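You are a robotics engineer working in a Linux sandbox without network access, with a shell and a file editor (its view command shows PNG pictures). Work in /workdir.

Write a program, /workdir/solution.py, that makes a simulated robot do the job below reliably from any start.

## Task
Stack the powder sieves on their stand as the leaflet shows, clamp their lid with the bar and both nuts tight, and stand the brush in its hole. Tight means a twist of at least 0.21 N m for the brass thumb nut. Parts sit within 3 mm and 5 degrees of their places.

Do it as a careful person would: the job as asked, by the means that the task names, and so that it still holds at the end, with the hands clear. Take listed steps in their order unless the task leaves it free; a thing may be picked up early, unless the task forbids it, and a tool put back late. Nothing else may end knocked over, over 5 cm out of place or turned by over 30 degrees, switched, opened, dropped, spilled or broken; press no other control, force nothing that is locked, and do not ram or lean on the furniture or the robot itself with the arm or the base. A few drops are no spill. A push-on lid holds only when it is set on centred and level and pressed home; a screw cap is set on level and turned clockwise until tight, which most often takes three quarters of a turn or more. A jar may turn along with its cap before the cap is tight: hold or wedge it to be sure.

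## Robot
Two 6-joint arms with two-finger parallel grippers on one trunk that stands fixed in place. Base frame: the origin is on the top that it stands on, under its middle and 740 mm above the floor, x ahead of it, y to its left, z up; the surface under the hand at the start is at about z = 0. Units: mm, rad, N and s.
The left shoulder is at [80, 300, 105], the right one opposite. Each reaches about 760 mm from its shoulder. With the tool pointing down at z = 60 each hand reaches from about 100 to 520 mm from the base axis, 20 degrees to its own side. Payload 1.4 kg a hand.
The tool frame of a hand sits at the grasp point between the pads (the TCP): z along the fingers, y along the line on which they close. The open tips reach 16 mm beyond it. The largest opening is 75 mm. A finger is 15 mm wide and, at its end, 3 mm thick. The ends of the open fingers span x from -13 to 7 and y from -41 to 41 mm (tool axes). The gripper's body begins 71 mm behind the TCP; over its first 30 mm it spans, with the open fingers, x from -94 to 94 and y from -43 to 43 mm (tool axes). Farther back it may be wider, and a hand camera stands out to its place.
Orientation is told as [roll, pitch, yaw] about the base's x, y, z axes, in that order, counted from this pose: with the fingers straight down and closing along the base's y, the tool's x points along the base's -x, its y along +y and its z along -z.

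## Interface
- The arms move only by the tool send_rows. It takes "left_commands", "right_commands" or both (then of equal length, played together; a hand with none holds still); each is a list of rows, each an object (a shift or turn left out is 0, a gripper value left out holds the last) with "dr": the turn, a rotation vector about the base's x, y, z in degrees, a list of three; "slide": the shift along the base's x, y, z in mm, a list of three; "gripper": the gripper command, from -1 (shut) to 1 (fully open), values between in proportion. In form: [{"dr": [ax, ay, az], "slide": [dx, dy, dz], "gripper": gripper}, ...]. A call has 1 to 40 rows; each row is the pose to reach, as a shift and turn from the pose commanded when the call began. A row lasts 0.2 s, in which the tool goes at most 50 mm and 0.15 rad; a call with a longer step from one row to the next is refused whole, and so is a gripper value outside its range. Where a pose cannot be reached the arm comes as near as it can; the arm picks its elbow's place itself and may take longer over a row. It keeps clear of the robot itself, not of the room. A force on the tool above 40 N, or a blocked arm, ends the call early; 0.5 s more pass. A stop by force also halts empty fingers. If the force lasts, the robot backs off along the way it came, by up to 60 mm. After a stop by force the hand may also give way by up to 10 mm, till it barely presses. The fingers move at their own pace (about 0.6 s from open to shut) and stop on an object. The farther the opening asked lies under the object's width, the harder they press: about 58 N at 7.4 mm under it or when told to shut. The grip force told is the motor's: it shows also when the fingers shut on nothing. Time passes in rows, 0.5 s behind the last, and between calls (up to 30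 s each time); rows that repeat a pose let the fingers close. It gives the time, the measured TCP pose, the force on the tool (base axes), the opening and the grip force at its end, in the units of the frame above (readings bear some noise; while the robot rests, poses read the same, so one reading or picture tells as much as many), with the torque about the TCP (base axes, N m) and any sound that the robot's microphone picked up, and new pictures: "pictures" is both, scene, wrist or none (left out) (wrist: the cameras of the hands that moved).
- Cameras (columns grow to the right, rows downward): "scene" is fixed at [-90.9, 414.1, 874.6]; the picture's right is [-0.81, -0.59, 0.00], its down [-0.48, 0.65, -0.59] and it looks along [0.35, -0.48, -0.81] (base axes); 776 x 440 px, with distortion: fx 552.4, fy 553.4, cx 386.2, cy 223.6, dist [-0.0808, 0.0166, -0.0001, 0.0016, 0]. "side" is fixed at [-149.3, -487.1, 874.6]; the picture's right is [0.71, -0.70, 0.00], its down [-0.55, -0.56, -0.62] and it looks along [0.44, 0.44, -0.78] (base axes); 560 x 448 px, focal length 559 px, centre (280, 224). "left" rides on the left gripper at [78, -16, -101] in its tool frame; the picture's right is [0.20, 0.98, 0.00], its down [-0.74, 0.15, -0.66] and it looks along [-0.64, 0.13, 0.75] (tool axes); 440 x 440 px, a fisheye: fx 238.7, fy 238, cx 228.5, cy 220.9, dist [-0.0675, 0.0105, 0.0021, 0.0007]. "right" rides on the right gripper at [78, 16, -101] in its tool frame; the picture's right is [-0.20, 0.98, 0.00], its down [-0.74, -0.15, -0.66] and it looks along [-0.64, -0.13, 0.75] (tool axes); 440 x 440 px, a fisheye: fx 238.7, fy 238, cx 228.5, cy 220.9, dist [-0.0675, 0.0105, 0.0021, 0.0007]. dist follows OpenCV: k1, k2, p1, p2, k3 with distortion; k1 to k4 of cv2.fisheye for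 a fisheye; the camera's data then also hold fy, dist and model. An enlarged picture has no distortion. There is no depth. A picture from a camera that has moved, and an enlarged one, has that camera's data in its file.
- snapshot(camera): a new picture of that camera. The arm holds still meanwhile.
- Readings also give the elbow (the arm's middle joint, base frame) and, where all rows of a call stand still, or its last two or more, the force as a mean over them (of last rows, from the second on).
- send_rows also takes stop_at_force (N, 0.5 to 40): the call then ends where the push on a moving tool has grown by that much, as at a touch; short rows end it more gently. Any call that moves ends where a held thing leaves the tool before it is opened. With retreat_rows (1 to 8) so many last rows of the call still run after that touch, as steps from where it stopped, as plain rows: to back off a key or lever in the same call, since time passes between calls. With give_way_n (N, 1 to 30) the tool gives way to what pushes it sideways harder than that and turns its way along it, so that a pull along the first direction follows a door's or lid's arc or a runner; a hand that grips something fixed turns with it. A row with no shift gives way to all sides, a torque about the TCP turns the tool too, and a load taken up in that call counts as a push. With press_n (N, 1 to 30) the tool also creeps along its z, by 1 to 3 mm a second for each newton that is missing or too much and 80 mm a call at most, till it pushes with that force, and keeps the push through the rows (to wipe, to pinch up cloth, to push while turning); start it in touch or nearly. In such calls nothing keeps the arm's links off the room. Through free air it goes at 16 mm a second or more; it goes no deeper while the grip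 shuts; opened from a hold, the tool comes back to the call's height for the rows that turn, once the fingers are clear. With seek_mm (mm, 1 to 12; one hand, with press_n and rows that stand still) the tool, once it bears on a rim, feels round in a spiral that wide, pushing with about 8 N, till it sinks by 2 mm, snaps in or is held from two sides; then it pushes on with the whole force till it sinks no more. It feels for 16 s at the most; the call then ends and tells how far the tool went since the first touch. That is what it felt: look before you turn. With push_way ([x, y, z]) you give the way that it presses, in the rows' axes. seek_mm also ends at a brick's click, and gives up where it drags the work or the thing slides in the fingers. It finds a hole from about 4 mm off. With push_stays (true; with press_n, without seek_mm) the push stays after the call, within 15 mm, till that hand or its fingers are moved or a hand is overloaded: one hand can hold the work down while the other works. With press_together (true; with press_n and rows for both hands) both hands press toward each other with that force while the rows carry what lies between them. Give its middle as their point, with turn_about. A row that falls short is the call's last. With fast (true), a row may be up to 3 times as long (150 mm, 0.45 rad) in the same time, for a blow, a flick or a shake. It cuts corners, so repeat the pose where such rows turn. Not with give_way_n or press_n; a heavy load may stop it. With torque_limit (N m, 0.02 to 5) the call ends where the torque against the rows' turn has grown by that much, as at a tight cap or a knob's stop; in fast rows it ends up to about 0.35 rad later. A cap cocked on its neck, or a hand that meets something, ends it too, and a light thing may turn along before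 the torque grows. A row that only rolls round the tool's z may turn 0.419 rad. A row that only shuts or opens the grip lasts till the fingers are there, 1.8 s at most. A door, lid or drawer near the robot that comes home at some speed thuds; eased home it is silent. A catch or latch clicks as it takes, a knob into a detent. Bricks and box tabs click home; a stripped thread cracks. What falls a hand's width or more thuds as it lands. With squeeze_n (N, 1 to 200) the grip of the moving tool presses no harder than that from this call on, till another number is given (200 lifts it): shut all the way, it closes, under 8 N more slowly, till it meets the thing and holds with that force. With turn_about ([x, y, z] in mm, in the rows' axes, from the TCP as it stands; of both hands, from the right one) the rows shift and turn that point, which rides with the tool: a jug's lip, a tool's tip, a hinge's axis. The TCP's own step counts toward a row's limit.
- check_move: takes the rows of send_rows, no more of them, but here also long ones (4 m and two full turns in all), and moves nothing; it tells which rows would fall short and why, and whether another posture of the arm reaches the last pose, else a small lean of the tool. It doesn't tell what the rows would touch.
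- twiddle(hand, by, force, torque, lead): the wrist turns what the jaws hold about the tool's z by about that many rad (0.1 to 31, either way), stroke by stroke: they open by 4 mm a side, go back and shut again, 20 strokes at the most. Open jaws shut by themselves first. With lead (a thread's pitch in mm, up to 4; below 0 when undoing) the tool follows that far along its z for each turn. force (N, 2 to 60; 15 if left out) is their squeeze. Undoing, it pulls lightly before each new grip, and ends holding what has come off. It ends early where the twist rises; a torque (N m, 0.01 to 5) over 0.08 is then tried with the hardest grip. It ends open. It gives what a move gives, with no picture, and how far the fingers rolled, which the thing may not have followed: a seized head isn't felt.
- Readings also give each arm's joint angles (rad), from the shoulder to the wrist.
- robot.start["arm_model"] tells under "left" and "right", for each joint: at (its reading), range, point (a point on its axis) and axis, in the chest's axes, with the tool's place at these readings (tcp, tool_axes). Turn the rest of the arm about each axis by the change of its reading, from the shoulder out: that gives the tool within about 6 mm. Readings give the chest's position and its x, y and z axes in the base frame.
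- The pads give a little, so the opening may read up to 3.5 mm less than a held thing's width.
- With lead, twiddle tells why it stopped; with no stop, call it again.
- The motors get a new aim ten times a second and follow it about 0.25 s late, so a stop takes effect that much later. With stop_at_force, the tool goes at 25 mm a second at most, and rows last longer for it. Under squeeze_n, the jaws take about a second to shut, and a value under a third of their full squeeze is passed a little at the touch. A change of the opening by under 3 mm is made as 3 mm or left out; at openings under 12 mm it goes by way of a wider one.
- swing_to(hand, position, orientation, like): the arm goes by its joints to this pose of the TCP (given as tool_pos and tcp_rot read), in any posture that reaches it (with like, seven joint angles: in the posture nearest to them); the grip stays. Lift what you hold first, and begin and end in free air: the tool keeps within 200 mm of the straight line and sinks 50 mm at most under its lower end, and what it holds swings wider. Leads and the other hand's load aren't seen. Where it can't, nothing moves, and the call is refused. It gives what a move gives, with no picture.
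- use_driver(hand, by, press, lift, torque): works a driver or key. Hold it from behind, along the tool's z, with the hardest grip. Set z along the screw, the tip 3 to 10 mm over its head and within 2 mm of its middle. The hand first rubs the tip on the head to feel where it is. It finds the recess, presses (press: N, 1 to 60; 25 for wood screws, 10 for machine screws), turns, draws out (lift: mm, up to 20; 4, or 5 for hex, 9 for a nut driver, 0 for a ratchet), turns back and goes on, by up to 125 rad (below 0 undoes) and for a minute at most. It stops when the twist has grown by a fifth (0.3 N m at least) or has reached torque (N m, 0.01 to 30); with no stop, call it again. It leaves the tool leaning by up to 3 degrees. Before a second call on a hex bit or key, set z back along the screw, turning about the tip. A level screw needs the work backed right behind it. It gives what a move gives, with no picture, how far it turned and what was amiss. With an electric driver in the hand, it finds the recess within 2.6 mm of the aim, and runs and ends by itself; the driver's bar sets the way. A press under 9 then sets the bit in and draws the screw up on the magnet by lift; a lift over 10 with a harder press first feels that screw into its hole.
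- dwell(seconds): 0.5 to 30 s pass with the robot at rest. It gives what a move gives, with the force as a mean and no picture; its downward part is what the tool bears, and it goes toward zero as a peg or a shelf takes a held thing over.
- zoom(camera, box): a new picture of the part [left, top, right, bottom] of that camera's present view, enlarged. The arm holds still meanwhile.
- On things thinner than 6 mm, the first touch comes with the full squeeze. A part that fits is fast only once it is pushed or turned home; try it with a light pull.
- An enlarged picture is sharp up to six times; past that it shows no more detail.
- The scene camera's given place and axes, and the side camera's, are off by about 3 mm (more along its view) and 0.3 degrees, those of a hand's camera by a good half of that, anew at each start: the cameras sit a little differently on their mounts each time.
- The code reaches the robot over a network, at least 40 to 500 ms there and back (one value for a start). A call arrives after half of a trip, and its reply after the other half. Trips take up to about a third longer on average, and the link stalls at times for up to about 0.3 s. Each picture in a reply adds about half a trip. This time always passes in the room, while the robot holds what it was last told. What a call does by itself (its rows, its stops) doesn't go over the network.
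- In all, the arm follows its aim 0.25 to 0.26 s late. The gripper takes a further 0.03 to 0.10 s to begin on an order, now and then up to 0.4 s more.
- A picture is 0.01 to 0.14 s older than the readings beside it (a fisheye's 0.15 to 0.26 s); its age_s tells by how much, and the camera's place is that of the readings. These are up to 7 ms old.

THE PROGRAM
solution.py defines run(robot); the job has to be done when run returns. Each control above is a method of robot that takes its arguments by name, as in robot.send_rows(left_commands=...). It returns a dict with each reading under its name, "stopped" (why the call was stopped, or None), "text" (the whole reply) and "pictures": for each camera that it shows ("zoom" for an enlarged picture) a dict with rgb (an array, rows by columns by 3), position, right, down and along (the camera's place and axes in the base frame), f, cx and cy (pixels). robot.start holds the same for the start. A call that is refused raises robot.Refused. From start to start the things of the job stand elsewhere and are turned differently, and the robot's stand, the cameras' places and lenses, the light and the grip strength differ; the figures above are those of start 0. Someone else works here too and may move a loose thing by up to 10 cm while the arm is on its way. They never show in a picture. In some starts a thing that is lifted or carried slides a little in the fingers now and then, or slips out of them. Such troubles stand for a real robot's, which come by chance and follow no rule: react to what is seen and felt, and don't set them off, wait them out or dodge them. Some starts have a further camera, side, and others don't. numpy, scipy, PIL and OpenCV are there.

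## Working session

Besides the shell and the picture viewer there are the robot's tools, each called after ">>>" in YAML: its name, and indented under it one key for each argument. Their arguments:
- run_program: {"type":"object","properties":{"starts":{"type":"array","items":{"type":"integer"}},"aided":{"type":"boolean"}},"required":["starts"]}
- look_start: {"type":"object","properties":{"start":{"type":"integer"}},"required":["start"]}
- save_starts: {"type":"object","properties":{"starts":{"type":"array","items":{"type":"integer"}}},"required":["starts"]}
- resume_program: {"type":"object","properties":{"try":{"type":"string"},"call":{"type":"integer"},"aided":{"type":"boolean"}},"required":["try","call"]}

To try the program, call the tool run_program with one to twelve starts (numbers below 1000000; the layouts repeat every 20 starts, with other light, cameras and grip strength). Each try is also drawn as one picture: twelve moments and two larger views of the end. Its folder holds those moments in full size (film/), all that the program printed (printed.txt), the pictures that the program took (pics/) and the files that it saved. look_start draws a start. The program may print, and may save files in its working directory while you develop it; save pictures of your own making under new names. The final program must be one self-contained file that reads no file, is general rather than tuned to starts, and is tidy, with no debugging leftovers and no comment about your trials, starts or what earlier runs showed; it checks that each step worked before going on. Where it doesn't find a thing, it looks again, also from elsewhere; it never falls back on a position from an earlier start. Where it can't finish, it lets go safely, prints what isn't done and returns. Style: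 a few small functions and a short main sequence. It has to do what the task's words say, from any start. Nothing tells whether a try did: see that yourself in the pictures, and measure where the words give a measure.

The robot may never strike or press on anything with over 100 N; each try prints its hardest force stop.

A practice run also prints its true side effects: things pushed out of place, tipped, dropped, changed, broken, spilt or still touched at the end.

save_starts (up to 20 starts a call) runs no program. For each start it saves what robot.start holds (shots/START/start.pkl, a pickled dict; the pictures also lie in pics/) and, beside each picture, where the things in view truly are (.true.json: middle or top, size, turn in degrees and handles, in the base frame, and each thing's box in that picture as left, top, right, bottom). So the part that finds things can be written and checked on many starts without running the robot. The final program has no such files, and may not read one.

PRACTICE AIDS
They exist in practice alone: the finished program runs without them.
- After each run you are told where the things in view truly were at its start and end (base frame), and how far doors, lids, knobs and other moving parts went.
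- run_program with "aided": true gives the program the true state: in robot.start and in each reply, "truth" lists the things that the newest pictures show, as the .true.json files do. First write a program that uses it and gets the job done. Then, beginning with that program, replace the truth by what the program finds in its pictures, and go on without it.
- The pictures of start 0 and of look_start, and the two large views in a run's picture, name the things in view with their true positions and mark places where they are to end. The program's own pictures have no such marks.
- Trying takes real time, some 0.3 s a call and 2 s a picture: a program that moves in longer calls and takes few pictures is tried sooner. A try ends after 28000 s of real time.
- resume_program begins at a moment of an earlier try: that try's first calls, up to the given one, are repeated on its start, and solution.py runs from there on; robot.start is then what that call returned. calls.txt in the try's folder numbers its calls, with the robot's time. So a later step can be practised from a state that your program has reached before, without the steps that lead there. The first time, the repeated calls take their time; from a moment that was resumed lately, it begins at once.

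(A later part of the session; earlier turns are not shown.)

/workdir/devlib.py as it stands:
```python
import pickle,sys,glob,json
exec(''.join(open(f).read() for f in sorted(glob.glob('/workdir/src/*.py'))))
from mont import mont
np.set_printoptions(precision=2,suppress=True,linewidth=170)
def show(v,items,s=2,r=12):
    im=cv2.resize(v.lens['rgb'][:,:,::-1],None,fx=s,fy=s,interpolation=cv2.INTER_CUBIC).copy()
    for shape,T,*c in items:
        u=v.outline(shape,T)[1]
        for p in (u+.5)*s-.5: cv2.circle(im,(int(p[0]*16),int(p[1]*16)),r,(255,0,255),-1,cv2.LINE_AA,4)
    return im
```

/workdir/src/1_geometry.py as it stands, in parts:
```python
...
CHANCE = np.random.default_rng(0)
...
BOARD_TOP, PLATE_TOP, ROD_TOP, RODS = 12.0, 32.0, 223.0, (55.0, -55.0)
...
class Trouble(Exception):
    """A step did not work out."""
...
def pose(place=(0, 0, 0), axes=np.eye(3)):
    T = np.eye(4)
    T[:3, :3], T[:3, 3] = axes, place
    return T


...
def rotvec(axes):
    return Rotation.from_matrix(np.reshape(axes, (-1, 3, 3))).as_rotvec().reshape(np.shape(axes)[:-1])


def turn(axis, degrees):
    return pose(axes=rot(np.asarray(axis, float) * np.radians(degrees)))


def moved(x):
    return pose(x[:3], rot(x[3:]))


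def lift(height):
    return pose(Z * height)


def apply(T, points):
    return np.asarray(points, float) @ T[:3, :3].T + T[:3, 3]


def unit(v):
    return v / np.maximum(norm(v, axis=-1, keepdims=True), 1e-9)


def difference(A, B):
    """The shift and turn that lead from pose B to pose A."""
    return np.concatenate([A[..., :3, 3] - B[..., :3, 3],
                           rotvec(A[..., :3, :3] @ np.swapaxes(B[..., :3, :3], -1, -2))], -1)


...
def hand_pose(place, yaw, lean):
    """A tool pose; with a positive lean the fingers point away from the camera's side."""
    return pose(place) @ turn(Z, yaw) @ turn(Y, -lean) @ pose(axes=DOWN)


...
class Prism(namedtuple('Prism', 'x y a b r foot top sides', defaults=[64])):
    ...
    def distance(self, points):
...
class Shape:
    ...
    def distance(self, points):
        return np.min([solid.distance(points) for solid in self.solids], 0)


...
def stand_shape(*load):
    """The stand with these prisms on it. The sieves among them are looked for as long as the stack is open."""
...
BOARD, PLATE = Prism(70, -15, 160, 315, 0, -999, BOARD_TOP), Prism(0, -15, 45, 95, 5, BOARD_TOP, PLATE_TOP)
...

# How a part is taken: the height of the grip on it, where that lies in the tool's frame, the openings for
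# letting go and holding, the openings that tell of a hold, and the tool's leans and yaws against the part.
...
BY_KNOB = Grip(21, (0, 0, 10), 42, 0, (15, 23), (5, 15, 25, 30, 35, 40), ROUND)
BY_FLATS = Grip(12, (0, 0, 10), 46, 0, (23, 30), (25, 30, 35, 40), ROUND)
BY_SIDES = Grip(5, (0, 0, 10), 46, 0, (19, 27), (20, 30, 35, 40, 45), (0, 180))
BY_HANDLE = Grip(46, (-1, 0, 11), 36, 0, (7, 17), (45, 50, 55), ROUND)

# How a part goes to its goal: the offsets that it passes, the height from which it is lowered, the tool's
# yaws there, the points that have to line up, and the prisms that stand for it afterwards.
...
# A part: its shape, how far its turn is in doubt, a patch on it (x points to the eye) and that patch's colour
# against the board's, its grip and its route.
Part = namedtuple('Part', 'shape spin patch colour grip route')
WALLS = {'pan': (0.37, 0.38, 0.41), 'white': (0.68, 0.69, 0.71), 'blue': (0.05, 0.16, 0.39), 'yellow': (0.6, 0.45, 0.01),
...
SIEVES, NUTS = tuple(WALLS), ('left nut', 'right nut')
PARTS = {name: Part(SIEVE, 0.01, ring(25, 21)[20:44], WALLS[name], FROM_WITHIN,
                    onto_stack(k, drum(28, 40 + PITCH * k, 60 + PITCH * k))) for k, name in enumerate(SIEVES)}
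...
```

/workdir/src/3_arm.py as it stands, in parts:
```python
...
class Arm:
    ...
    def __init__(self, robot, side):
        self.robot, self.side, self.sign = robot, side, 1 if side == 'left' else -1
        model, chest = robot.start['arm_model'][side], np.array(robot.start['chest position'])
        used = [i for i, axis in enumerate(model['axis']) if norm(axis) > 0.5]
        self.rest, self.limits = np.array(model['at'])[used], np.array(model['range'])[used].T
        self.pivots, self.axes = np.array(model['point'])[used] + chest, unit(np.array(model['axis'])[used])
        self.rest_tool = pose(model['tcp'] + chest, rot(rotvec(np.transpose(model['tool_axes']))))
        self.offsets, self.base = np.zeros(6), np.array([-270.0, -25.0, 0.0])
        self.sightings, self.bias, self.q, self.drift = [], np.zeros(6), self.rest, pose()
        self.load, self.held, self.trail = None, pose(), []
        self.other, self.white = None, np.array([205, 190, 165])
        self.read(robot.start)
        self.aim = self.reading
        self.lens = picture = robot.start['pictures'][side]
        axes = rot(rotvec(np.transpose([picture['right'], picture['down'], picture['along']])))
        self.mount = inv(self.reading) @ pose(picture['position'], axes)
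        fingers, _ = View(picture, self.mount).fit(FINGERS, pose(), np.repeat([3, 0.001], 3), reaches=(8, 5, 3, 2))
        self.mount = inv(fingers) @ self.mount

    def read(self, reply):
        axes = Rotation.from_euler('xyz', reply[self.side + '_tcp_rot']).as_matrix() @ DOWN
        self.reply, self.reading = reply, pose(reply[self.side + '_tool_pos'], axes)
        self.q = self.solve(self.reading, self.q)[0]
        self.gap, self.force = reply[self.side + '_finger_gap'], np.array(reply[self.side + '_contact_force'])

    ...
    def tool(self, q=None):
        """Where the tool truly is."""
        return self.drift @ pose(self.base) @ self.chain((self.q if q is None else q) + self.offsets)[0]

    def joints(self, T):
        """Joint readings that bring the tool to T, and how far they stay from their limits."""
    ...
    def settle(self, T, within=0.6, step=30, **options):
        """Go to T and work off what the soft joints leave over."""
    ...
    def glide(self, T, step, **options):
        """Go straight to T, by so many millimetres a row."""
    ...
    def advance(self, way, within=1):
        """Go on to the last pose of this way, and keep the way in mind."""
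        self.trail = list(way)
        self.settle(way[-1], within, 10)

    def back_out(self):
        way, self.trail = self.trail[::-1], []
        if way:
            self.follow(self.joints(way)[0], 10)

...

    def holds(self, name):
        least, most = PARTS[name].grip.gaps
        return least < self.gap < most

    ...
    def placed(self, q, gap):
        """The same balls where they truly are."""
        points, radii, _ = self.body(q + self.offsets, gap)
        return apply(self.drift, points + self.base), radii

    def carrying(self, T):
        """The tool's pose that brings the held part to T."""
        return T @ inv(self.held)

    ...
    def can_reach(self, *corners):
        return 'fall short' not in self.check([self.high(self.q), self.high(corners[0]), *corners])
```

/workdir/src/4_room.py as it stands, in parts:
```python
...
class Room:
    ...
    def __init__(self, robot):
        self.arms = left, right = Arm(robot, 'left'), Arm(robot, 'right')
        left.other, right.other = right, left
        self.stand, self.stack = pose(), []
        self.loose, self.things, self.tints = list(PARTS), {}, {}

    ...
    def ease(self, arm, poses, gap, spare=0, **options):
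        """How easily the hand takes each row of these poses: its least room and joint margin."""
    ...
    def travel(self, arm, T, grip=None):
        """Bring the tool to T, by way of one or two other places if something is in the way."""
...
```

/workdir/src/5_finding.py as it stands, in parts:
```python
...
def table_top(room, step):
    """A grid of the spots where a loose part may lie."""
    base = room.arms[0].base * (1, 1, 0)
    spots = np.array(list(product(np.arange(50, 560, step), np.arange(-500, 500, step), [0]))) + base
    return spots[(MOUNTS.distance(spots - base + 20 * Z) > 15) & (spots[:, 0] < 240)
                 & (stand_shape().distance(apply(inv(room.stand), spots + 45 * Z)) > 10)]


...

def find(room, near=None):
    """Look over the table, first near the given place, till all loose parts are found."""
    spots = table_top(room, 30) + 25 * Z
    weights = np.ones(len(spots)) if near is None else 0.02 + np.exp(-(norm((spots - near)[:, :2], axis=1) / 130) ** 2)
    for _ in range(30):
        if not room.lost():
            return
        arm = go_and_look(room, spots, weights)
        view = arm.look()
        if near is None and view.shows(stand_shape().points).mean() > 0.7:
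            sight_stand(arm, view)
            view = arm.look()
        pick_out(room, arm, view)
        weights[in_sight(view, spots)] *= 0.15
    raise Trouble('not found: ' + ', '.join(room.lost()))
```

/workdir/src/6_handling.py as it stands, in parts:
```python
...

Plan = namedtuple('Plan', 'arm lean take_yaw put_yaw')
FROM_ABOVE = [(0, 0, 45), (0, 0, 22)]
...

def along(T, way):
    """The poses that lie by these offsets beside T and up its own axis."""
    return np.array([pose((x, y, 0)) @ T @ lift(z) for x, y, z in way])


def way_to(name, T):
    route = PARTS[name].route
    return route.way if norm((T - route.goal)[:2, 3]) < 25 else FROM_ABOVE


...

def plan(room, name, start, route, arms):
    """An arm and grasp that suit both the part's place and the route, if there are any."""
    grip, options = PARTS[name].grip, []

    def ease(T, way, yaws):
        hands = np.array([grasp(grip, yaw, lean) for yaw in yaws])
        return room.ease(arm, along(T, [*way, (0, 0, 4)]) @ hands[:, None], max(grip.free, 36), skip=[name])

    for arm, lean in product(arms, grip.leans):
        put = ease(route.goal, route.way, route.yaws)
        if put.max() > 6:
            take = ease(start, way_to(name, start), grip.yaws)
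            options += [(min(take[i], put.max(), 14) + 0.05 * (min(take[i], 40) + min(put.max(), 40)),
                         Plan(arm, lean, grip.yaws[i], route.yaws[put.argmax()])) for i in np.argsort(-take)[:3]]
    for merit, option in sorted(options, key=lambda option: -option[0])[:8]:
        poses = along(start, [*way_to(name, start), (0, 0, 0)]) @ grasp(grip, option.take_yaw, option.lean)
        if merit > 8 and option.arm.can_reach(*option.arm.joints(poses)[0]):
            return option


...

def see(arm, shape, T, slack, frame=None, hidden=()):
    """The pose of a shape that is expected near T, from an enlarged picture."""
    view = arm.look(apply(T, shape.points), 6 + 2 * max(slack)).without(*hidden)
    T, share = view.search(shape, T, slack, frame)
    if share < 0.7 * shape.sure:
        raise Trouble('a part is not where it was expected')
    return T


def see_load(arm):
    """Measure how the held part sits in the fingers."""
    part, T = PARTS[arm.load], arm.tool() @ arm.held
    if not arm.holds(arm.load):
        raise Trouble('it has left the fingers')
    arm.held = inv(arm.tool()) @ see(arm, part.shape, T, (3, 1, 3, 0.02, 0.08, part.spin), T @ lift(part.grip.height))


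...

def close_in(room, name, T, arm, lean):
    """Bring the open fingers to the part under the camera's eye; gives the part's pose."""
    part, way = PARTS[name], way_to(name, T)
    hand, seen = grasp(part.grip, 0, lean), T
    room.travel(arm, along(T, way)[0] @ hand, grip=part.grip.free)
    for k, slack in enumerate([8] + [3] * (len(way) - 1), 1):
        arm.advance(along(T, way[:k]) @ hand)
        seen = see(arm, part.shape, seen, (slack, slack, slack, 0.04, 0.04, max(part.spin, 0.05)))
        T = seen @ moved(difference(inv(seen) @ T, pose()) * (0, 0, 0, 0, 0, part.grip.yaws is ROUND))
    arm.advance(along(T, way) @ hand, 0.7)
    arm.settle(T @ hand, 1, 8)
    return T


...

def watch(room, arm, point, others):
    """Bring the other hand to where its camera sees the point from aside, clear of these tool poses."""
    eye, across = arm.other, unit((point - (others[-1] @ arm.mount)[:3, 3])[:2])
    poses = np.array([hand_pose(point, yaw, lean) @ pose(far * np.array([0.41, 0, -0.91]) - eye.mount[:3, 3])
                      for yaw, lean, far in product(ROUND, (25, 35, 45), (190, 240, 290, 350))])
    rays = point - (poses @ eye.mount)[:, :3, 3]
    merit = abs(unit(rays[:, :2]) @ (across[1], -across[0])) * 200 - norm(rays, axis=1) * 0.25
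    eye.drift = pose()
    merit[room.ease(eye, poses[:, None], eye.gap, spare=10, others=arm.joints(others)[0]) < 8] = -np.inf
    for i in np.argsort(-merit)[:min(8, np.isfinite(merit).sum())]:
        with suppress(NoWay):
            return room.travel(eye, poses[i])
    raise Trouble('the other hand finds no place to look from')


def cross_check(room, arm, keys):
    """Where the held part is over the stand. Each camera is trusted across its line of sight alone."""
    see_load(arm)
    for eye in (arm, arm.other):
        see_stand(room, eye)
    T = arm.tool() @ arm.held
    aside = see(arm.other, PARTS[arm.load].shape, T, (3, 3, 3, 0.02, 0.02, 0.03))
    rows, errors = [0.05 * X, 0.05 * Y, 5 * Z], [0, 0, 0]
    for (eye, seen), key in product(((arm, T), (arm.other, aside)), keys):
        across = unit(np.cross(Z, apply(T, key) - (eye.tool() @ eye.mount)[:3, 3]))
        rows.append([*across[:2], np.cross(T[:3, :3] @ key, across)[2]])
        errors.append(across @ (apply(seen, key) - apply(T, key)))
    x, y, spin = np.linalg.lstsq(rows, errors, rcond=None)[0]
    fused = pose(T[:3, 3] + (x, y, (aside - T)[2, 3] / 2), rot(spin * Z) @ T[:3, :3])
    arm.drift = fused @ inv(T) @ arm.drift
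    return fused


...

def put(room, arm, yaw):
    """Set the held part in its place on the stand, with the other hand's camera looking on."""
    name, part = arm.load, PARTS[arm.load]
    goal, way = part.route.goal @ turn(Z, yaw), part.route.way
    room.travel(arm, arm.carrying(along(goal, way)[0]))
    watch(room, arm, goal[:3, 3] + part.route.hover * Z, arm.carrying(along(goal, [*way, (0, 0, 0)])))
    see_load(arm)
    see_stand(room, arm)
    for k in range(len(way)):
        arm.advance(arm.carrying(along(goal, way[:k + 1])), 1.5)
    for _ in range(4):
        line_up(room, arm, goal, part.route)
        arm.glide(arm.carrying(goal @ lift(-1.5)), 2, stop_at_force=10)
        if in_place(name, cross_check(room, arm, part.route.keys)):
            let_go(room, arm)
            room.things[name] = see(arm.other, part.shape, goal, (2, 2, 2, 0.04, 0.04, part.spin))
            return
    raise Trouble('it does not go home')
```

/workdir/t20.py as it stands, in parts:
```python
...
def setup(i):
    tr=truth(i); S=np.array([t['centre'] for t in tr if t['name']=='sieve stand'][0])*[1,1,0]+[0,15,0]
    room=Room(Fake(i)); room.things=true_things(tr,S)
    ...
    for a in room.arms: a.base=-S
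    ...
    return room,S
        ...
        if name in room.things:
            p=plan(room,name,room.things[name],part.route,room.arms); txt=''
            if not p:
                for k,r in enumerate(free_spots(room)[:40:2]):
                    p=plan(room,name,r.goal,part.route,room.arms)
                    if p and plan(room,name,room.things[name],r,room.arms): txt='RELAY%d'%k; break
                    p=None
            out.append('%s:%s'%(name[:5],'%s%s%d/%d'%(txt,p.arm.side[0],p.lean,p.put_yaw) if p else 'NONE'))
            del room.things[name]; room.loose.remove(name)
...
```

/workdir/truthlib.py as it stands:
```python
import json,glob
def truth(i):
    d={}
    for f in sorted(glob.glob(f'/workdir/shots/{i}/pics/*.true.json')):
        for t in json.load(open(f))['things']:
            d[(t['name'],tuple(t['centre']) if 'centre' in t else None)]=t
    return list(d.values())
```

View /workdir/v/m.jpg

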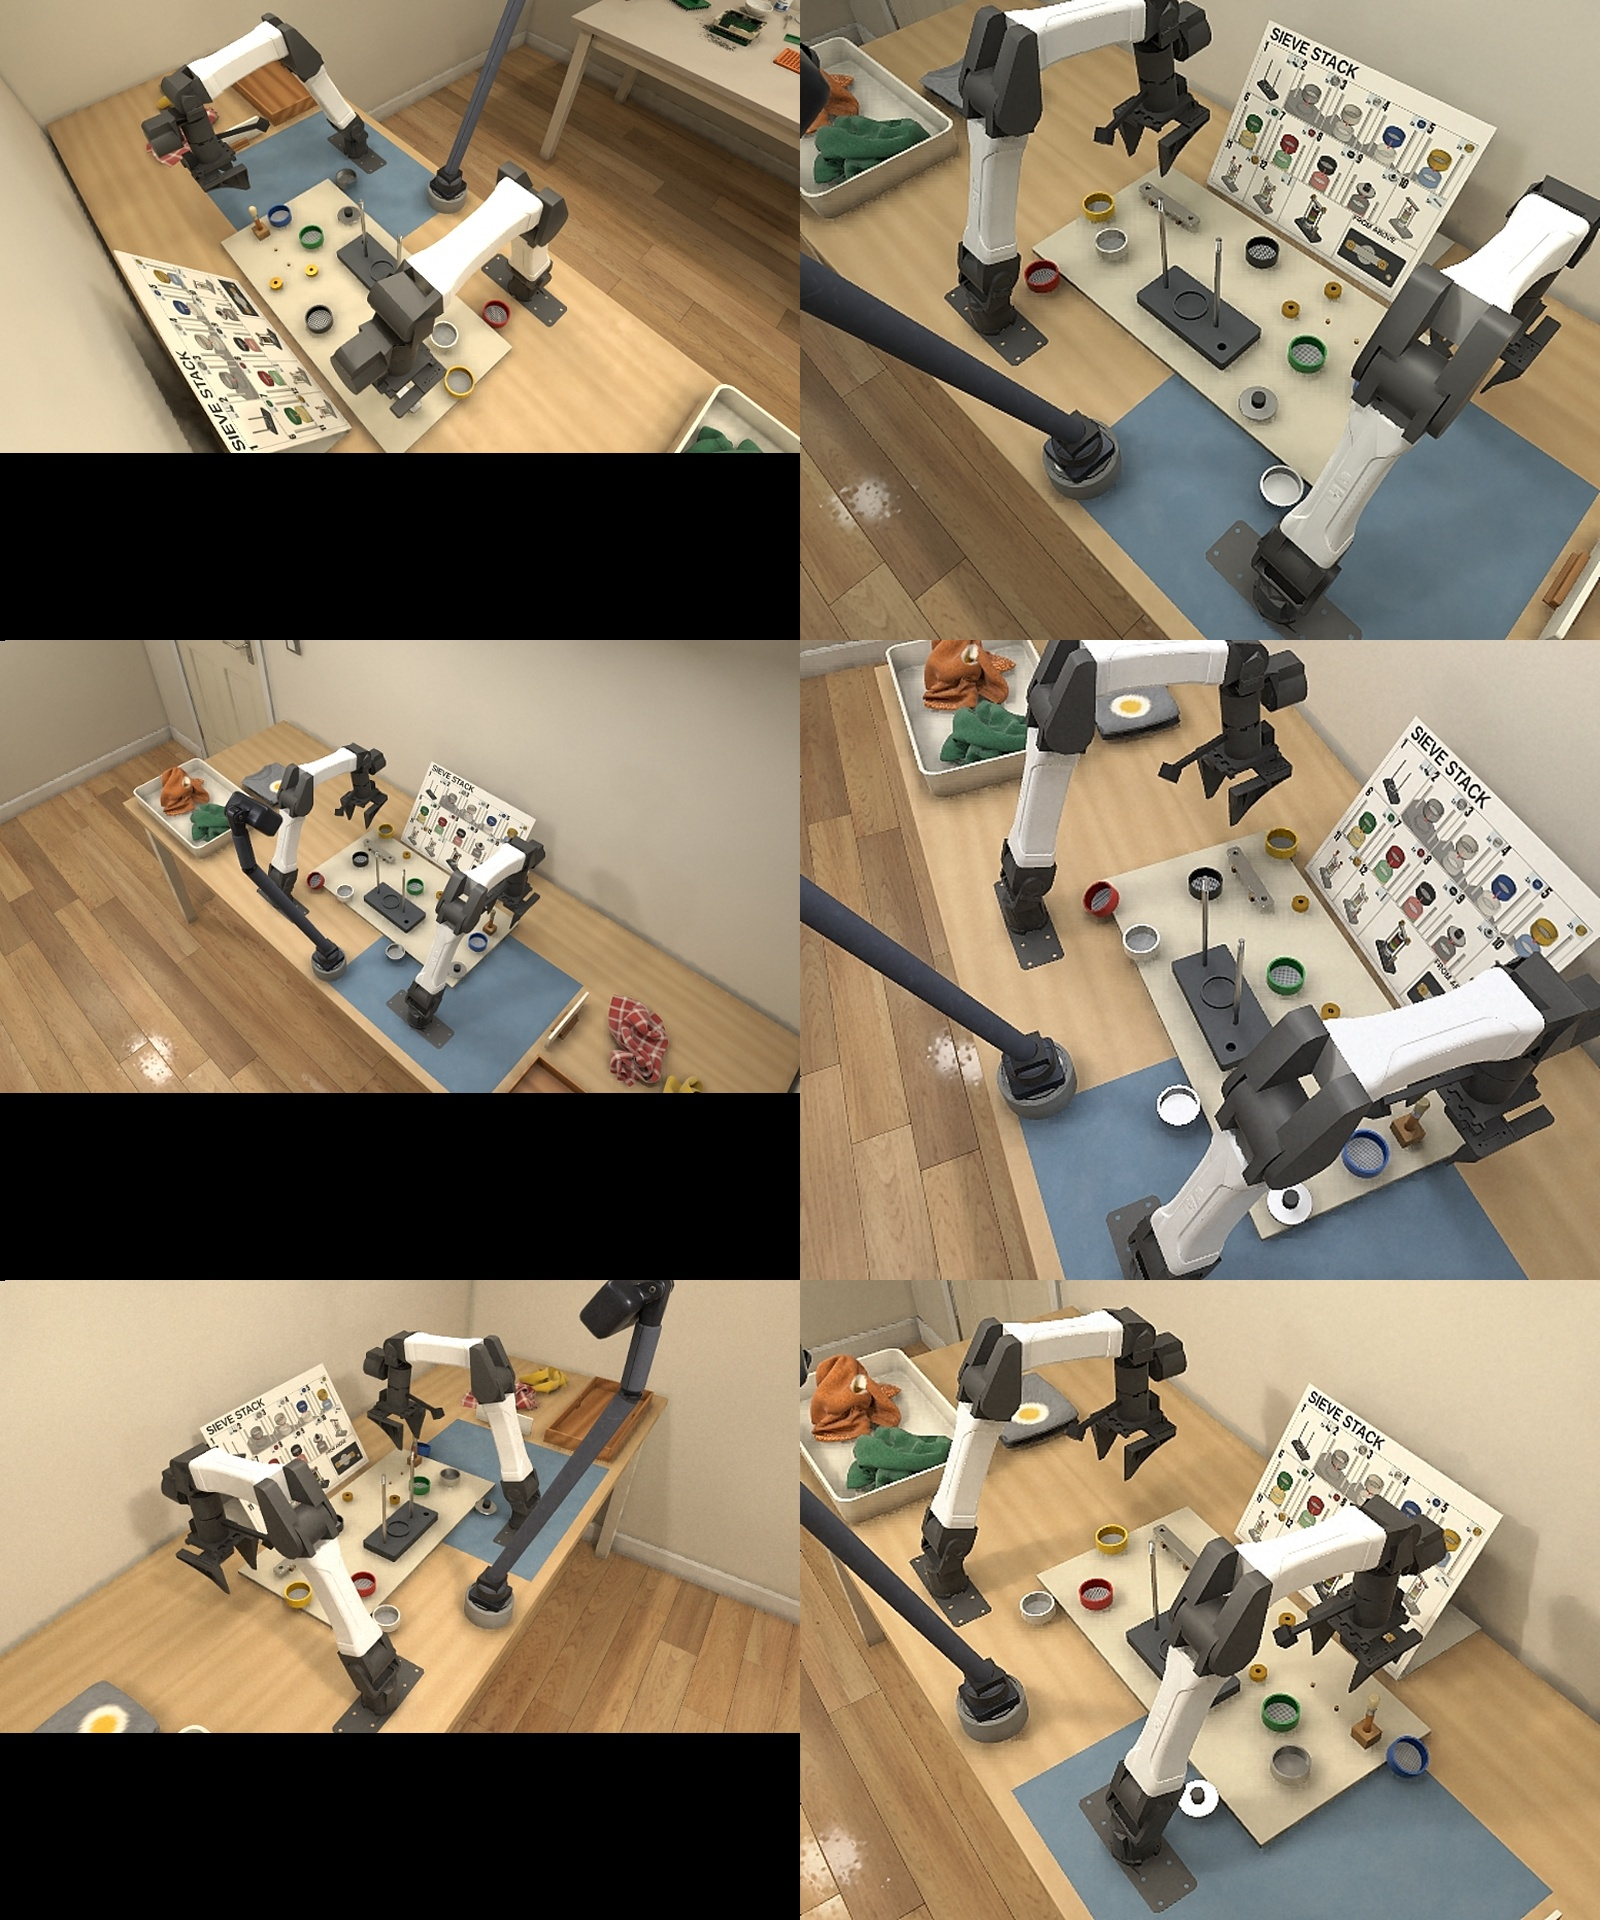

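```bash
cd /workdir
python3 - <<'EOF'
def sub(f,a,b):
    s=open(f).read(); assert a in s,(f,a); open(f,'w').write(s.replace(a,b,1))
g='src/1_geometry.py'
s=open(g).read(); i=s.index('# How a part is taken'); j=s.index('# How a part goes to its goal')
s=s[:i]+'''# How a part is taken: a spot on it and where that lies in the tool's frame, the openings for letting go and
# holding, the openings that tell of a hold, and the tool's leans and yaws against the part.
Grip = namedtuple('Grip', 'spot point free hold gaps leans yaws')
ROUND = range(-180, 180, 15)
FROM_WITHIN = Grip((0, 0, 26), (-3, 0, 1.5), 24, 46, (30, 42), (5, 12, 20, 28, 35), ROUND)
BY_WALL = [Grip((0, y, 26), (-4, 0, 6), 28, 0, (1.5, 13), (-30, -15, 0, 20, 40), ROUND) for y in (-26, 26)]
BY_KNOB = Grip((0, 0, 21), (0, 0, 10), 42, 0, (15, 23), (-30, -20, 5, 15, 25, 30, 35, 40, 45), ROUND)
BY_FLATS = Grip((0, 0, 12), (0, 0, 10), 46, 0, (23, 30), (-25, 5, 25, 30, 35, 40), ROUND)
BY_SIDES = Grip((0, 0, 5), (0, 0, 10), 46, 0, (19, 27), (20, 35, 40, 45, 50), (0, 180))
BY_HANDLE = Grip((0, 0, 46), (-1, 0, 11), 36, 0, (7, 17), (45, 50, 55), ROUND)

'''+s[j:]
s=s.replace("against the board's, its grip and its route.","against the board's, its grips (the first is for the route) and its route.").replace("'shape spin patch colour grip route'","'shape spin patch colour grips route'")
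s=s.replace("WALLS[name], FROM_WITHIN,","WALLS[name], [FROM_WITHIN, *BY_WALL],")
for k in ('BY_KNOB','BY_SIDES','BY_FLATS','BY_HANDLE'): s=s.replace('), %s,'%k,'), [%s],'%k)
open(g,'w').write(s)
a='src/3_arm.py'
sub(a,"self.load, self.held, self.trail = None, pose(), []","self.load, self.held, self.manner, self.trail = None, pose(), None, []")
sub(a,'''    def holds(self, name):
        least, most = PARTS[name].grip.gaps
        return least < self.gap < most''','''    def holds(self):
        return self.manner.gaps[0] < self.gap < self.manner.gaps[1]''')
h='src/6_handling.py'
s=open(h).read()
i=s.index("Plan = namedtuple"); j=s.index("def along(")
s=s[:i]+'''Plan = namedtuple('Plan', 'arm grip lean start goal')
FROM_ABOVE = [(0, 0, 45), (0, 0, 22)]


def grasp(grip, lean):
    """The tool's pose in the frame of a part that it holds."""
    return hand_pose(grip.spot, 0, lean) @ pose(-np.array(grip.point))


'''+s[j:]
i=s.index("def plan("); j=s.index("def see(")
s=s[:i]+'''def best_turns(room, arm, hand, T, way, yaws, gap, skip=()):
    """The three turns of T at which the hand follows the way most easily, each with its ease."""
    turns = [T @ turn(Z, yaw) for yaw in yaws]
    merits = room.ease(arm, np.array([along(turned, [*way, (0, 0, 4)]) for turned in turns]) @ hand, gap, skip=skip)
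    return [(merits[i], turns[i]) for i in np.argsort(-merits)[:3] if merits[i] > 7]


def plan(room, name, T, route=None):
    """An arm and grasp that suit the part at T, and the route if one is given."""
    options, way = [], way_to(name, T)
    for arm, grip in product(room.arms, PARTS[name].grips[:1 if route else None]):
        for lean in grip.leans:
            hand, gap = grasp(grip, lean), max(grip.free, grip.gaps[0] + 6)
            goals = best_turns(room, arm, hand, route.goal, route.way, route.yaws, gap, [name]) if route else [(40, None)]
            for put, goal in goals[:1]:
                options += [(min(take, put, 14) + 0.05 * (min(take, 40) + min(put, 40)), Plan(arm, grip, lean, start, goal))
                            for take, start in best_turns(room, arm, hand, T, way, grip.yaws, gap, [name])]
    for _, option in sorted(options, key=lambda option: -option[0])[:12]:
        poses = along(option.start, [*way, (0, 0, 0)]) @ grasp(option.grip, option.lean)
        if option.arm.can_reach(*option.arm.joints(poses)[0]):
            return option


def free_spots(room):
    """Free spots on the board, the roomiest and the nearest to the robot's middle first."""
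    spots = table_top(room, 35) + BOARD_TOP * Z
    solids = [(stand_shape(), room.stand), *((PARTS[name].shape, T) for name, T in room.things.items())]
    space = np.min([shape.distance(apply(inv(T), spots + 10 * Z)) for shape, T in solids], 0)
    merit = 3 * np.minimum(space, 70) - norm(spots - room.arms[0].base - 280 * X, axis=1)
    fit = (space > 42) & (BOARD.distance(spots - 99 * Z) < -32)
    return spots[fit][np.argsort(-merit[fit])]


'''+s[j:]
s=s.replace("arm.holds(arm.load)","arm.holds()").replace("T @ lift(part.grip.height))","T @ pose(arm.manner.spot))")
i=s.index("def close_in("); j=s.index("def watch(")
s=s[:i]+'''def close_in(room, name, arm, grip, lean, T):
    """Bring the open fingers to the part under the camera's eye and shut them; gives the part's pose."""
    part, way, hand, seen = PARTS[name], way_to(name, T), grasp(grip, lean), T
    room.travel(arm, along(T, way)[0] @ hand, grip=grip.free)
    arm.manner = grip
    for k, slack in enumerate([8] + [3] * (len(way) - 1), 1):
        arm.advance(along(T, way[:k]) @ hand)
        seen = see(arm, part.shape, seen, (slack, slack, slack, 0.04, 0.04, max(part.spin, 0.05)))
        T = seen @ moved(difference(inv(seen) @ T, pose()) * (0, 0, 0, 0, 0, grip.yaws is ROUND))
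    arm.advance(along(T, way) @ hand, 0.7)
    arm.settle(T @ hand, 1, 8)
    return T


def take(room, name, arm, grip, lean, start):
    close_in(room, name, arm, grip, lean, start)
    arm.grip(grip.hold, squeeze_n=200)
    if not arm.holds():
        raise Trouble('the grip missed')
    del room.things[name]
    arm.load, arm.held = name, inv(grasp(grip, lean))
    arm.back_out()
    see_load(arm)


def let_go(room, arm):
    room.things[arm.load], arm.load = arm.tool() @ arm.held, None
    arm.grip(arm.manner.free)
    arm.back_out()


def set_down(room, arm):
    """Lay the held part on the board, if possible where an arm can take it on to its goal."""
    name, grip = arm.load, arm.manner
    for choosy, spot in product((True, False), free_spots(room)[:20]):
        for _, goal in best_turns(room, arm, inv(arm.held), pose(spot), FROM_ABOVE, ROUND, grip.free)[:1]:
            if not choosy or plan(room, name, goal, PARTS[name].route):
                with suppress(NoWay):
                    room.travel(arm, arm.carrying(goal @ lift(45)))
                    see_load(arm)
                    arm.advance(arm.carrying(along(goal, [*FROM_ABOVE, (0, 0, 10)])))
                    arm.glide(arm.carrying(goal @ lift(-6)), 3, stop_at_force=8)
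                    return let_go(room, arm)
    raise Trouble('there is no place to lay it down')


'''+s[j:]
s=s.replace("def put(room, arm, yaw):","def put(room, arm, goal):").replace("    goal, way = part.route.goal @ turn(Z, yaw), part.route.way\n","    way = part.route.way\n")
open(h,'w').write(s)
sub('src/5_finding.py',"def find(room, near=None):\n    \"\"\"Look over the table, first near the given place, till all loose parts are found.\"\"\"\n    spots = table_top(room, 30) + 25 * Z\n",
"def find(room):\n    \"\"\"Look over the table, first near where a part went missing, till all loose parts are found.\"\"\"\n    spots, near = table_top(room, 30) + 25 * Z, room.last_seen\n")
sub('src/4_room.py',"self.stand, self.stack = pose(), []","self.stand, self.stack, self.last_seen = pose(), [], None")
sub('t20.py','''            p=plan(room,name,room.things[name],part.route,room.arms); txt=''
            if not p:
                for k,r in enumerate(free_spots(room)[:40:2]):
                    p=plan(room,name,r.goal,part.route,room.arms)
                    if p and plan(room,name,room.things[name],r,room.arms): txt='RELAY%d'%k; break
                    p=None
            out.append('%s:%s'%(name[:5],'%s%s%d/%d'%(txt,p.arm.side[0],p.lean,p.put_yaw) if p else 'NONE'))''','''            p=plan(room,name,room.things[name],part.route); txt=''
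            if not p:
                p0=plan(room,name,room.things[name])
                for k,r in enumerate(free_spots(room)[:20] if p0 else []):
                    p=best_turns(room,p0.arm,grasp(p0.grip,p0.lean),pose(r),FROM_ABOVE,ROUND,p0.grip.free,[name]) and plan(room,name,pose(r),part.route)
                    if p: txt='RELAY%d(%s%d,%d)'%(k,p0.arm.side[0],p0.lean,p0.grip.spot[1]); break
            out.append('%s:%s'%(name[:5],'%s%s%d/%d'%(txt,p.arm.side[0],p.lean,round(np.degrees(rotvec(p.goal[:3,:3])[2]))) if p else 'NONE'))
            if p:
                a=p.arm; P=along(p.goal,[*part.route.way,(0,0,0)])@grasp(p.grip,p.lean); q0=a.q; a.q=a.joints(P[0])[0]; a.gap=36; tr=room.travel; got=[]
                room.travel=lambda e,T,**k: got.append(T)
                try:
                    pt=p.goal[:3,3]+part.route.hover*Z; watch(room,a,pt,P); r1=pt-(got[0]@a.other.mount)[:3,3]; r2=pt-(P[-1]@a.mount)[:3,3]
                    out[-1]+='<%d,%d>'%(np.degrees(np.arccos(unit(r1[:2])@unit(r2[:2]))),norm(r1))
                except Trouble: out[-1]+='<NOWATCH>'
                room.travel=tr; a.q=q0''')
EOF
cat >> t20.py <<'EOF'
    continue
EOF
export OMP_NUM_THREADS=1 OPENBLAS_NUM_THREADS=1; (python3 t20.py 0 2 4 5 6 7 > v/p0.txt 2>&1 & python3 t20.py 8 11 12 14 19 3 > v/p1.txt 2>&1; wait); cat v/p0.txt v/p1.txt
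cat > t23.py <<'EOF'
from t20 import *
for i in (0,1,3,2,5,6,12):
    room,S=setup(i); room.things={'brush':room.things['brush']}; room.loose=['brush']
    for n,p in PARTS.items():
        if n!='brush': room.stack+=p.route.prisms
    print(i,S)
    for arm,y in zip(room.arms,RODS):
        o=[]
        for lean in (33,38,45,50):
            ys=np.arange(-135,46,15)*arm.sign
            P=np.array([[pose((0,y,z))@turn(Z,k)@grasp(BY_FLATS,lean) for z in (208,215)] for k in ys])
            m=arm.joints(P)[1].min(1)*120
            P=np.array([[pose((0,y,z))@turn(Z,k)@grasp(BY_FLATS,lean) for z in (255,)] for k in ys]); m2=arm.joints(P)[1].min(1)*120
            o.append('%d: ok %s top %s'%(lean,(ys*arm.sign)[m>7][[0,-1]] if (m>7).any() else None,(ys*arm.sign)[m2>7][[0,-1]] if (m2>7).any() else None))
        print('   ',arm.side,' | '.join(o))
EOF
python3 t23.py
```

```text
0 [230. -75.] pan:l35/0<NOWATCH> white:l5/0<NOWATCH> blue:r5/0<79,289> yello:l20/0<NOWATCH> green:r12/0<95,289> red:r20/15<96,289> black:r20/45<111,289> lid:r25/60<96,349> bar:l35/-90<NOWATCH> left :r30/60<97,289> right:r35/60<97,289> brush:r55/90<98,289> 12s
2 [280.  25.] pan:r35/0<83,289> white:l5/0<79,289> blue:r5/0<81,289> yello:l5/0<79,289> green:r20/0<83,289> red:l20/0<81,289> black:r20/60<98,349> lid:r25/30<83,289> bar:l40/-90<128,289> left :l30/-45<82,289> right:r30/45<83,289> brush:r55/75<99,289> 10s
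4 [280.  25.] pan:l35/0<83,289> white:RELAY0(l-30,-26)r5/0<78,289> blue:r5/0<78,289> yello:l5/0<80,289> green:r20/0<80,289> red:l20/-15<97,289> black:l20/-60<97,349> lid:r25/45<111,289> bar:l40/-90<113,289> left :l30/-45<82,289> right:r30/45<96,289> brush:r55/75<97,289> 13s
5 [280.  75.] pan:r35/0<83,289> white:l5/0<79,289> blue:r20/0<82,289> yello:l5/0<79,289> green:l20/0<96,289> red:RELAY0(l-30,-26)l20/-60<96,349> black:l20/-60<96,349> lid:l25/-30<97,289> bar:l45/-90<113,289> left :l30/-45<97,289> right:r35/75<113,289> brush:r55/60<83,289> 13s
6 [230. 125.] pan:r35/0<NOWATCH> white:l5/0<81,289> blue:r35/0<NOWATCH> yello:l5/0<81,289> green:l20/0<83,289> red:l20/-60<98,349> black:l20/-45<113,289> lid:l25/-60<98,349> bar:l45/-90<129,289> left :l35/-30<84,289> right:l35/-75<114,289> brush:r55/60<83,289> 9s
7 [280. -75.] pan:r35/0<83,289> white:r5/0<80,289> blue:r12/0<96,289> yello:l20/0<NOWATCH> green:r12/0<96,289> red:r12/15<96,289> black:r20/45<112,289> lid:RELAY0(r-30,0)r25/60<97,349> bar:l40/-90<128,289> left :l35/-75<113,289> right:r30/45<83,289> brush:r55/75<83,289> 13s
8 [280.  75.] pan:r35/0<82,289> white:l5/0<80,289> blue:r20/0<81,289> yello:l5/0<80,289> green:l12/0<96,289> red:RELAY0(l-30,-26)l12/-15<96,289> black:l20/-60<97,349> lid:l25/-30<82,289> bar:l45/-90<113,289> left :l30/-45<82,289> right:r35/75<112,289> brush:r55/60<83,289> 15s
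11 [280. -75.] pan:l35/0<82,289> white:r5/0<79,289> blue:r20/0<96,289> yello:l20/0<NOWATCH> green:r12/0<95,289> red:r20/0<81,289> black:r20/60<96,349> lid:RELAY0(r-30,0)r25/30<97,289> bar:l40/-90<127,289> left :r35/75<112,289> right:r30/45<97,289> brush:r55/75<83,289> 12s
12 [280. 125.] pan:r35/0<NOWATCH> white:l5/0<79,289> blue:r28/0<NOWATCH> yello:l12/0<95,289> green:l12/0<95,289> red:RELAY0(l-15,-26)l12/-15<95,289> black:l20/-15<96,289> lid:l25/-45<111,289> bar:l50/-90<127,239> left :l35/-45<97,289> right:l30/-45<97,289> brush:r55/60<83,289> 12s
14 [280. -75.] pan:r35/0<82,289> white:r5/0<79,289> blue:r5/0<79,289> yello:l20/0<NOWATCH> green:r12/0<95,289> red:l20/-60<96,349> black:r20/60<96,349> lid:r45/15<83,289> bar:l40/-90<127,289> left :r35/75<112,289> right:r30/45<97,289> brush:r55/75<83,289> 11s
19 [280.  25.] pan:r35/0<96,289> white:l5/0<79,289> blue:r5/0<78,289> yello:l5/0<79,289> green:l12/0<80,289> red:RELAY0(r-30,-26)l20/-60<96,349> black:l20/-15<96,289> lid:r25/30<96,289> bar:l40/-90<127,289> left :l30/-45<97,289> right:r35/75<97,289> brush:r55/75<97,289> 12s
3 [280. -25.] pan:l35/0<82,289> white:l5/0<80,289> blue:r5/0<80,289> yello:l12/0<81,289> green:r12/0<81,289> red:l20/-15<82,289> black:r20/60<97,349> lid:l40/-60<113,289> bar:l40/-90<128,289> left :l30/-45<82,289> right:r30/45<82,289> brush:r55/75<98,289> 10s
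0 [230. -75.   0.]
    left 33: ok [-105  -15] top [-90 -30] | 38: ok [-120  -15] top [-105  -30] | 45: ok [-120    0] top [-105  -15] | 50: ok [-120    0] top [-105  -15]
    right 33: ok [-90   0] top [-75 -15] | 38: ok [-90   0] top [-75 -15] | 45: ok [-90   0] top [-75 -15] | 50: ok [-90   0] top [-90   0]
1 [280. -75.   0.]
    left 33: ok [-105  -15] top [-75 -30] | 38: ok [-105    0] top [-90 -15] | 45: ok [-105    0] top [-105  -15] | 50: ok [-105    0] top [-105    0]
    right 33: ok [-90  15] top [-60 -15] | 38: ok [-90  15] top [-75   0] | 45: ok [-90  15] top [-75   0] | 50: ok [-90  15] top [-75   0]
3 [280. -25.   0.]
    left 33: ok [-105    0] top [-75 -15] | 38: ok [-105    0] top [-90 -15] | 45: ok [-105    0] top [-90   0] | 50: ok [-105    0] top [-105    0]
    right 33: ok [-90   0] top [-75 -15] | 38: ok [-90   0] top [-90   0] | 45: ok [-105   15] top [-90   0] | 50: ok [-105   15] top [-90   0]
2 [280.  25.   0.]
    left 33: ok [-90   0] top [-75 -15] | 38: ok [-90   0] top [-90   0] | 45: ok [-105   15] top [-90   0] | 50: ok [-105   15] top [-90   0]
    right 33: ok [-105    0] top [-75 -15] | 38: ok [-105    0] top [-90 -15] | 45: ok [-105    0] top [-90   0] | 50: ok [-105    0] top [-105    0]
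5 [280.  75.   0.]
    left 33: ok [-90  15] top [-60 -15] | 38: ok [-90  15] top [-75   0] | 45: ok [-90  15] top [-75   0] | 50: ok [-90  15] top [-75   0]
    right 33: ok [-105  -15] top [-75 -30] | 38: ok [-105    0] top [-90 -15] | 45: ok [-105    0] top [-105  -15] | 50: ok [-105    0] top [-105    0]
6 [230. 125.   0.]
    left 33: ok [-75   0] top [-45 -15] | 38: ok [-75   0] top [-60 -15] | 45: ok [-75   0] top [-60   0] | 50: ok [-75   0] top [-60   0]
    right 33: ok [-105  -30] top [-90 -45] | 38: ok [-120  -15] top [-105  -30] | 45: ok [-120  -15] top [-105  -15] | 50: ok [-120  -15] top [-120  -15]
12 [280. 125.   0.]
    left 33: ok [-75  15] top [-60   0] | 38: ok [-75  15] top [-60   0] | 45: ok [-75  15] top [-60  15] | 50: ok [-75  15] top [-75  15]
    right 33: ok [-90 -30] top [-60 -45] | 38: ok [-105  -15] top [-90 -30] | 45: ok [-105  -15] top [-105  -15] | 50: ok [-120    0] top [-105  -15]
```

```bash
cd /workdir && python3 - <<'EOF'
h='src/6_handling.py'
s=open(h).read()
i=s.index("def watch("); j=s.index("def cross_check(")
s=s[:i]+'''def watch(room, arm, point, others):
    """Bring the other hand to where its camera sees the point from aside, clear of these tool poses."""
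    eye, sight = arm.other, unit((point - (others[-1] @ arm.mount)[:3, 3])[:2])
    picks = CHANCE.uniform((-180, 15, -25, 0.25, -0.3, 190), (180, 55, 25, 0.55, 0.3, 390), (1500, 6))
    poses = np.array([hand_pose(point, yaw, lean) @ turn(X, roll) @ pose(far * unit((x, y, -0.9)) - eye.mount[:3, 3])
                      for yaw, lean, roll, x, y, far in picks])
    rays = (poses @ eye.mount)[:, :3, 3] - point
    merit = abs(unit(rays[:, :2]) @ (sight[1], -sight[0])) * 200 - picks[:, 5] * 0.25 - abs(unit(rays)[:, 2] - 0.45) * 150
    poses, eye.drift = poses[np.argsort(-merit)[:700]], pose()
    for T in poses[room.ease(eye, poses[:, None], eye.gap, spare=10, others=arm.joints(others)[0]) > 8][:8]:
        with suppress(NoWay):
            return room.travel(eye, T)
    raise Trouble('the other hand finds no place to look from')


'''+s[j:]
open(h,'w').write(s)
s=open('t20.py').read().replace("'<%d,%d>'%(np.degrees(np.arccos(unit(r1[:2])@unit(r2[:2]))),norm(r1))","'<%d,%d,%d>'%(np.degrees(np.arccos(unit(r1[:2])@unit(r2[:2]))),norm(r1),-np.degrees(np.arcsin(unit(r1)[2])))")
open('t20.py','w').write(s)
EOF
export OMP_NUM_THREADS=1 OPENBLAS_NUM_THREADS=1; (python3 t20.py 0 2 7 > v/p0.txt 2>&1 & python3 t20.py 6 12 14 > v/p1.txt 2>&1; wait); cat v/p0.txt v/p1.txt
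cat > t24.py <<'EOF'
from t20 import *
room,S=setup(2); L,R=room.arms
print(L.limits)
for lean in (38,45,50):
  for rest in (-90,-75):
    o=[]
    for k in (0,15,30,45,60,90):
        A=pose((0,55,210))@turn(Z,rest)@grasp(BY_FLATS,lean); B=pose((0,-55,210))@turn(Z,k)@grasp(BY_FLATS,lean)
        (a,ra),(b,rb)=L.placed(L.joints(A)[0],26),R.placed(R.joints(B)[0],42)
        o.append('%d:%.0f'%(k,(norm(a[:,None]-b,axis=2)-ra[:,None]-rb).min()))
    print(lean,rest,o)
EOF
python3 t24.py
```

```text
0 [230. -75.] pan:l35/0<96,279,27> white:l5/0<90,299,17> blue:r5/0<83,319,27> yello:l20/0<85,270,15> green:r12/0<99,309,25> red:r20/15<97,321,25> black:r20/45<94,315,27> lid:r25/60<95,336,25> bar:l35/-90<127,271,21> left :r30/60<90,264,20> right:r35/60<96,250,21> brush:r55/90<94,216,30> 13s
2 [280.  25.] pan:r35/0<101,298,27> white:l5/0<83,319,26> blue:r5/0<83,265,18> yello:l5/0<88,328,21> green:r20/0<78,259,17> red:l20/0<94,254,20> black:r20/60<102,317,24> lid:r25/30<97,299,28> bar:l40/-90<121,279,25> left :l30/-45<83,254,29> right:r30/45<87,286,26> brush:r55/75<98,239,25> 14s
7 [280. -75.] pan:r35/0<85,305,26> white:r5/0<82,322,27> blue:r12/0<88,273,21> yello:l20/0<79,257,16> green:r12/0<82,317,28> red:r12/15<94,335,25> black:r20/45<95,343,24> lid:RELAY0(r-30,0)r25/60<89,328,26> bar:l40/-90<104,235,12> left :l35/-75<97,266,26> right:r30/45<81,266,28> brush:r55/75<92,278,27> 14s
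6 [230. 125.] pan:r35/0<83,267,13> white:l5/0<91,310,25> blue:r35/0<83,264,23> yello:l5/0<76,298,25> green:l20/0<88,280,21> red:l20/-60<101,289,31> black:l20/-45<95,285,20> lid:l25/-60<107,316,25> bar:l45/-90<116,190,5> left :l35/-30<89,288,24> right:l35/-75<92,261,26> brush:r55/60<95,280,27> 12s
12 [280. 125.] pan:r35/0<100,298,27> white:l5/0<82,319,26> blue:r28/0<80,280,22> yello:l12/0<101,291,25> green:l12/0<92,285,22> red:RELAY0(l-15,-26)l12/-15<86,312,24> black:l20/-15<92,272,19> lid:l25/-45<105,306,27> bar:l50/-90<109,241,20> left :l35/-45<82,254,29> right:l30/-45<89,251,22> brush:r55/60<82,239,25> 15s
14 [280. -75.] pan:r35/0<84,305,26> white:r5/0<92,307,24> blue:r5/0<86,273,21> yello:l20/0<67,285,34> green:r12/0<81,317,28> red:l20/-60<96,281,26> black:r20/60<96,345,23> lid:r45/15<101,234,26> bar:l40/-90<122,218,20> left :r35/75<98,279,27> right:r30/45<80,266,28> brush:r55/75<91,278,27> 12s
[[-2.58 -1.54  0.03 -1.54  0.03 -2.06]
 [ 3.02  2.06  3.05  1.54  3.11  2.06]]
38 -90 ['0:31', '15:25', '30:21', '45:21', '60:26', '90:43']
38 -75 ['0:26', '15:27', '30:21', '45:18', '60:16', '90:34']
45 -90 ['0:45', '15:41', '30:41', '45:43', '60:50', '90:69']
45 -75 ['0:39', '15:41', '30:38', '45:37', '60:40', '90:61']
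50 -90 ['0:54', '15:54', '30:55', '45:61', '60:68', '90:89']
50 -75 ['0:49', '15:51', '30:50', '45:52', '60:58', '90:80']
```

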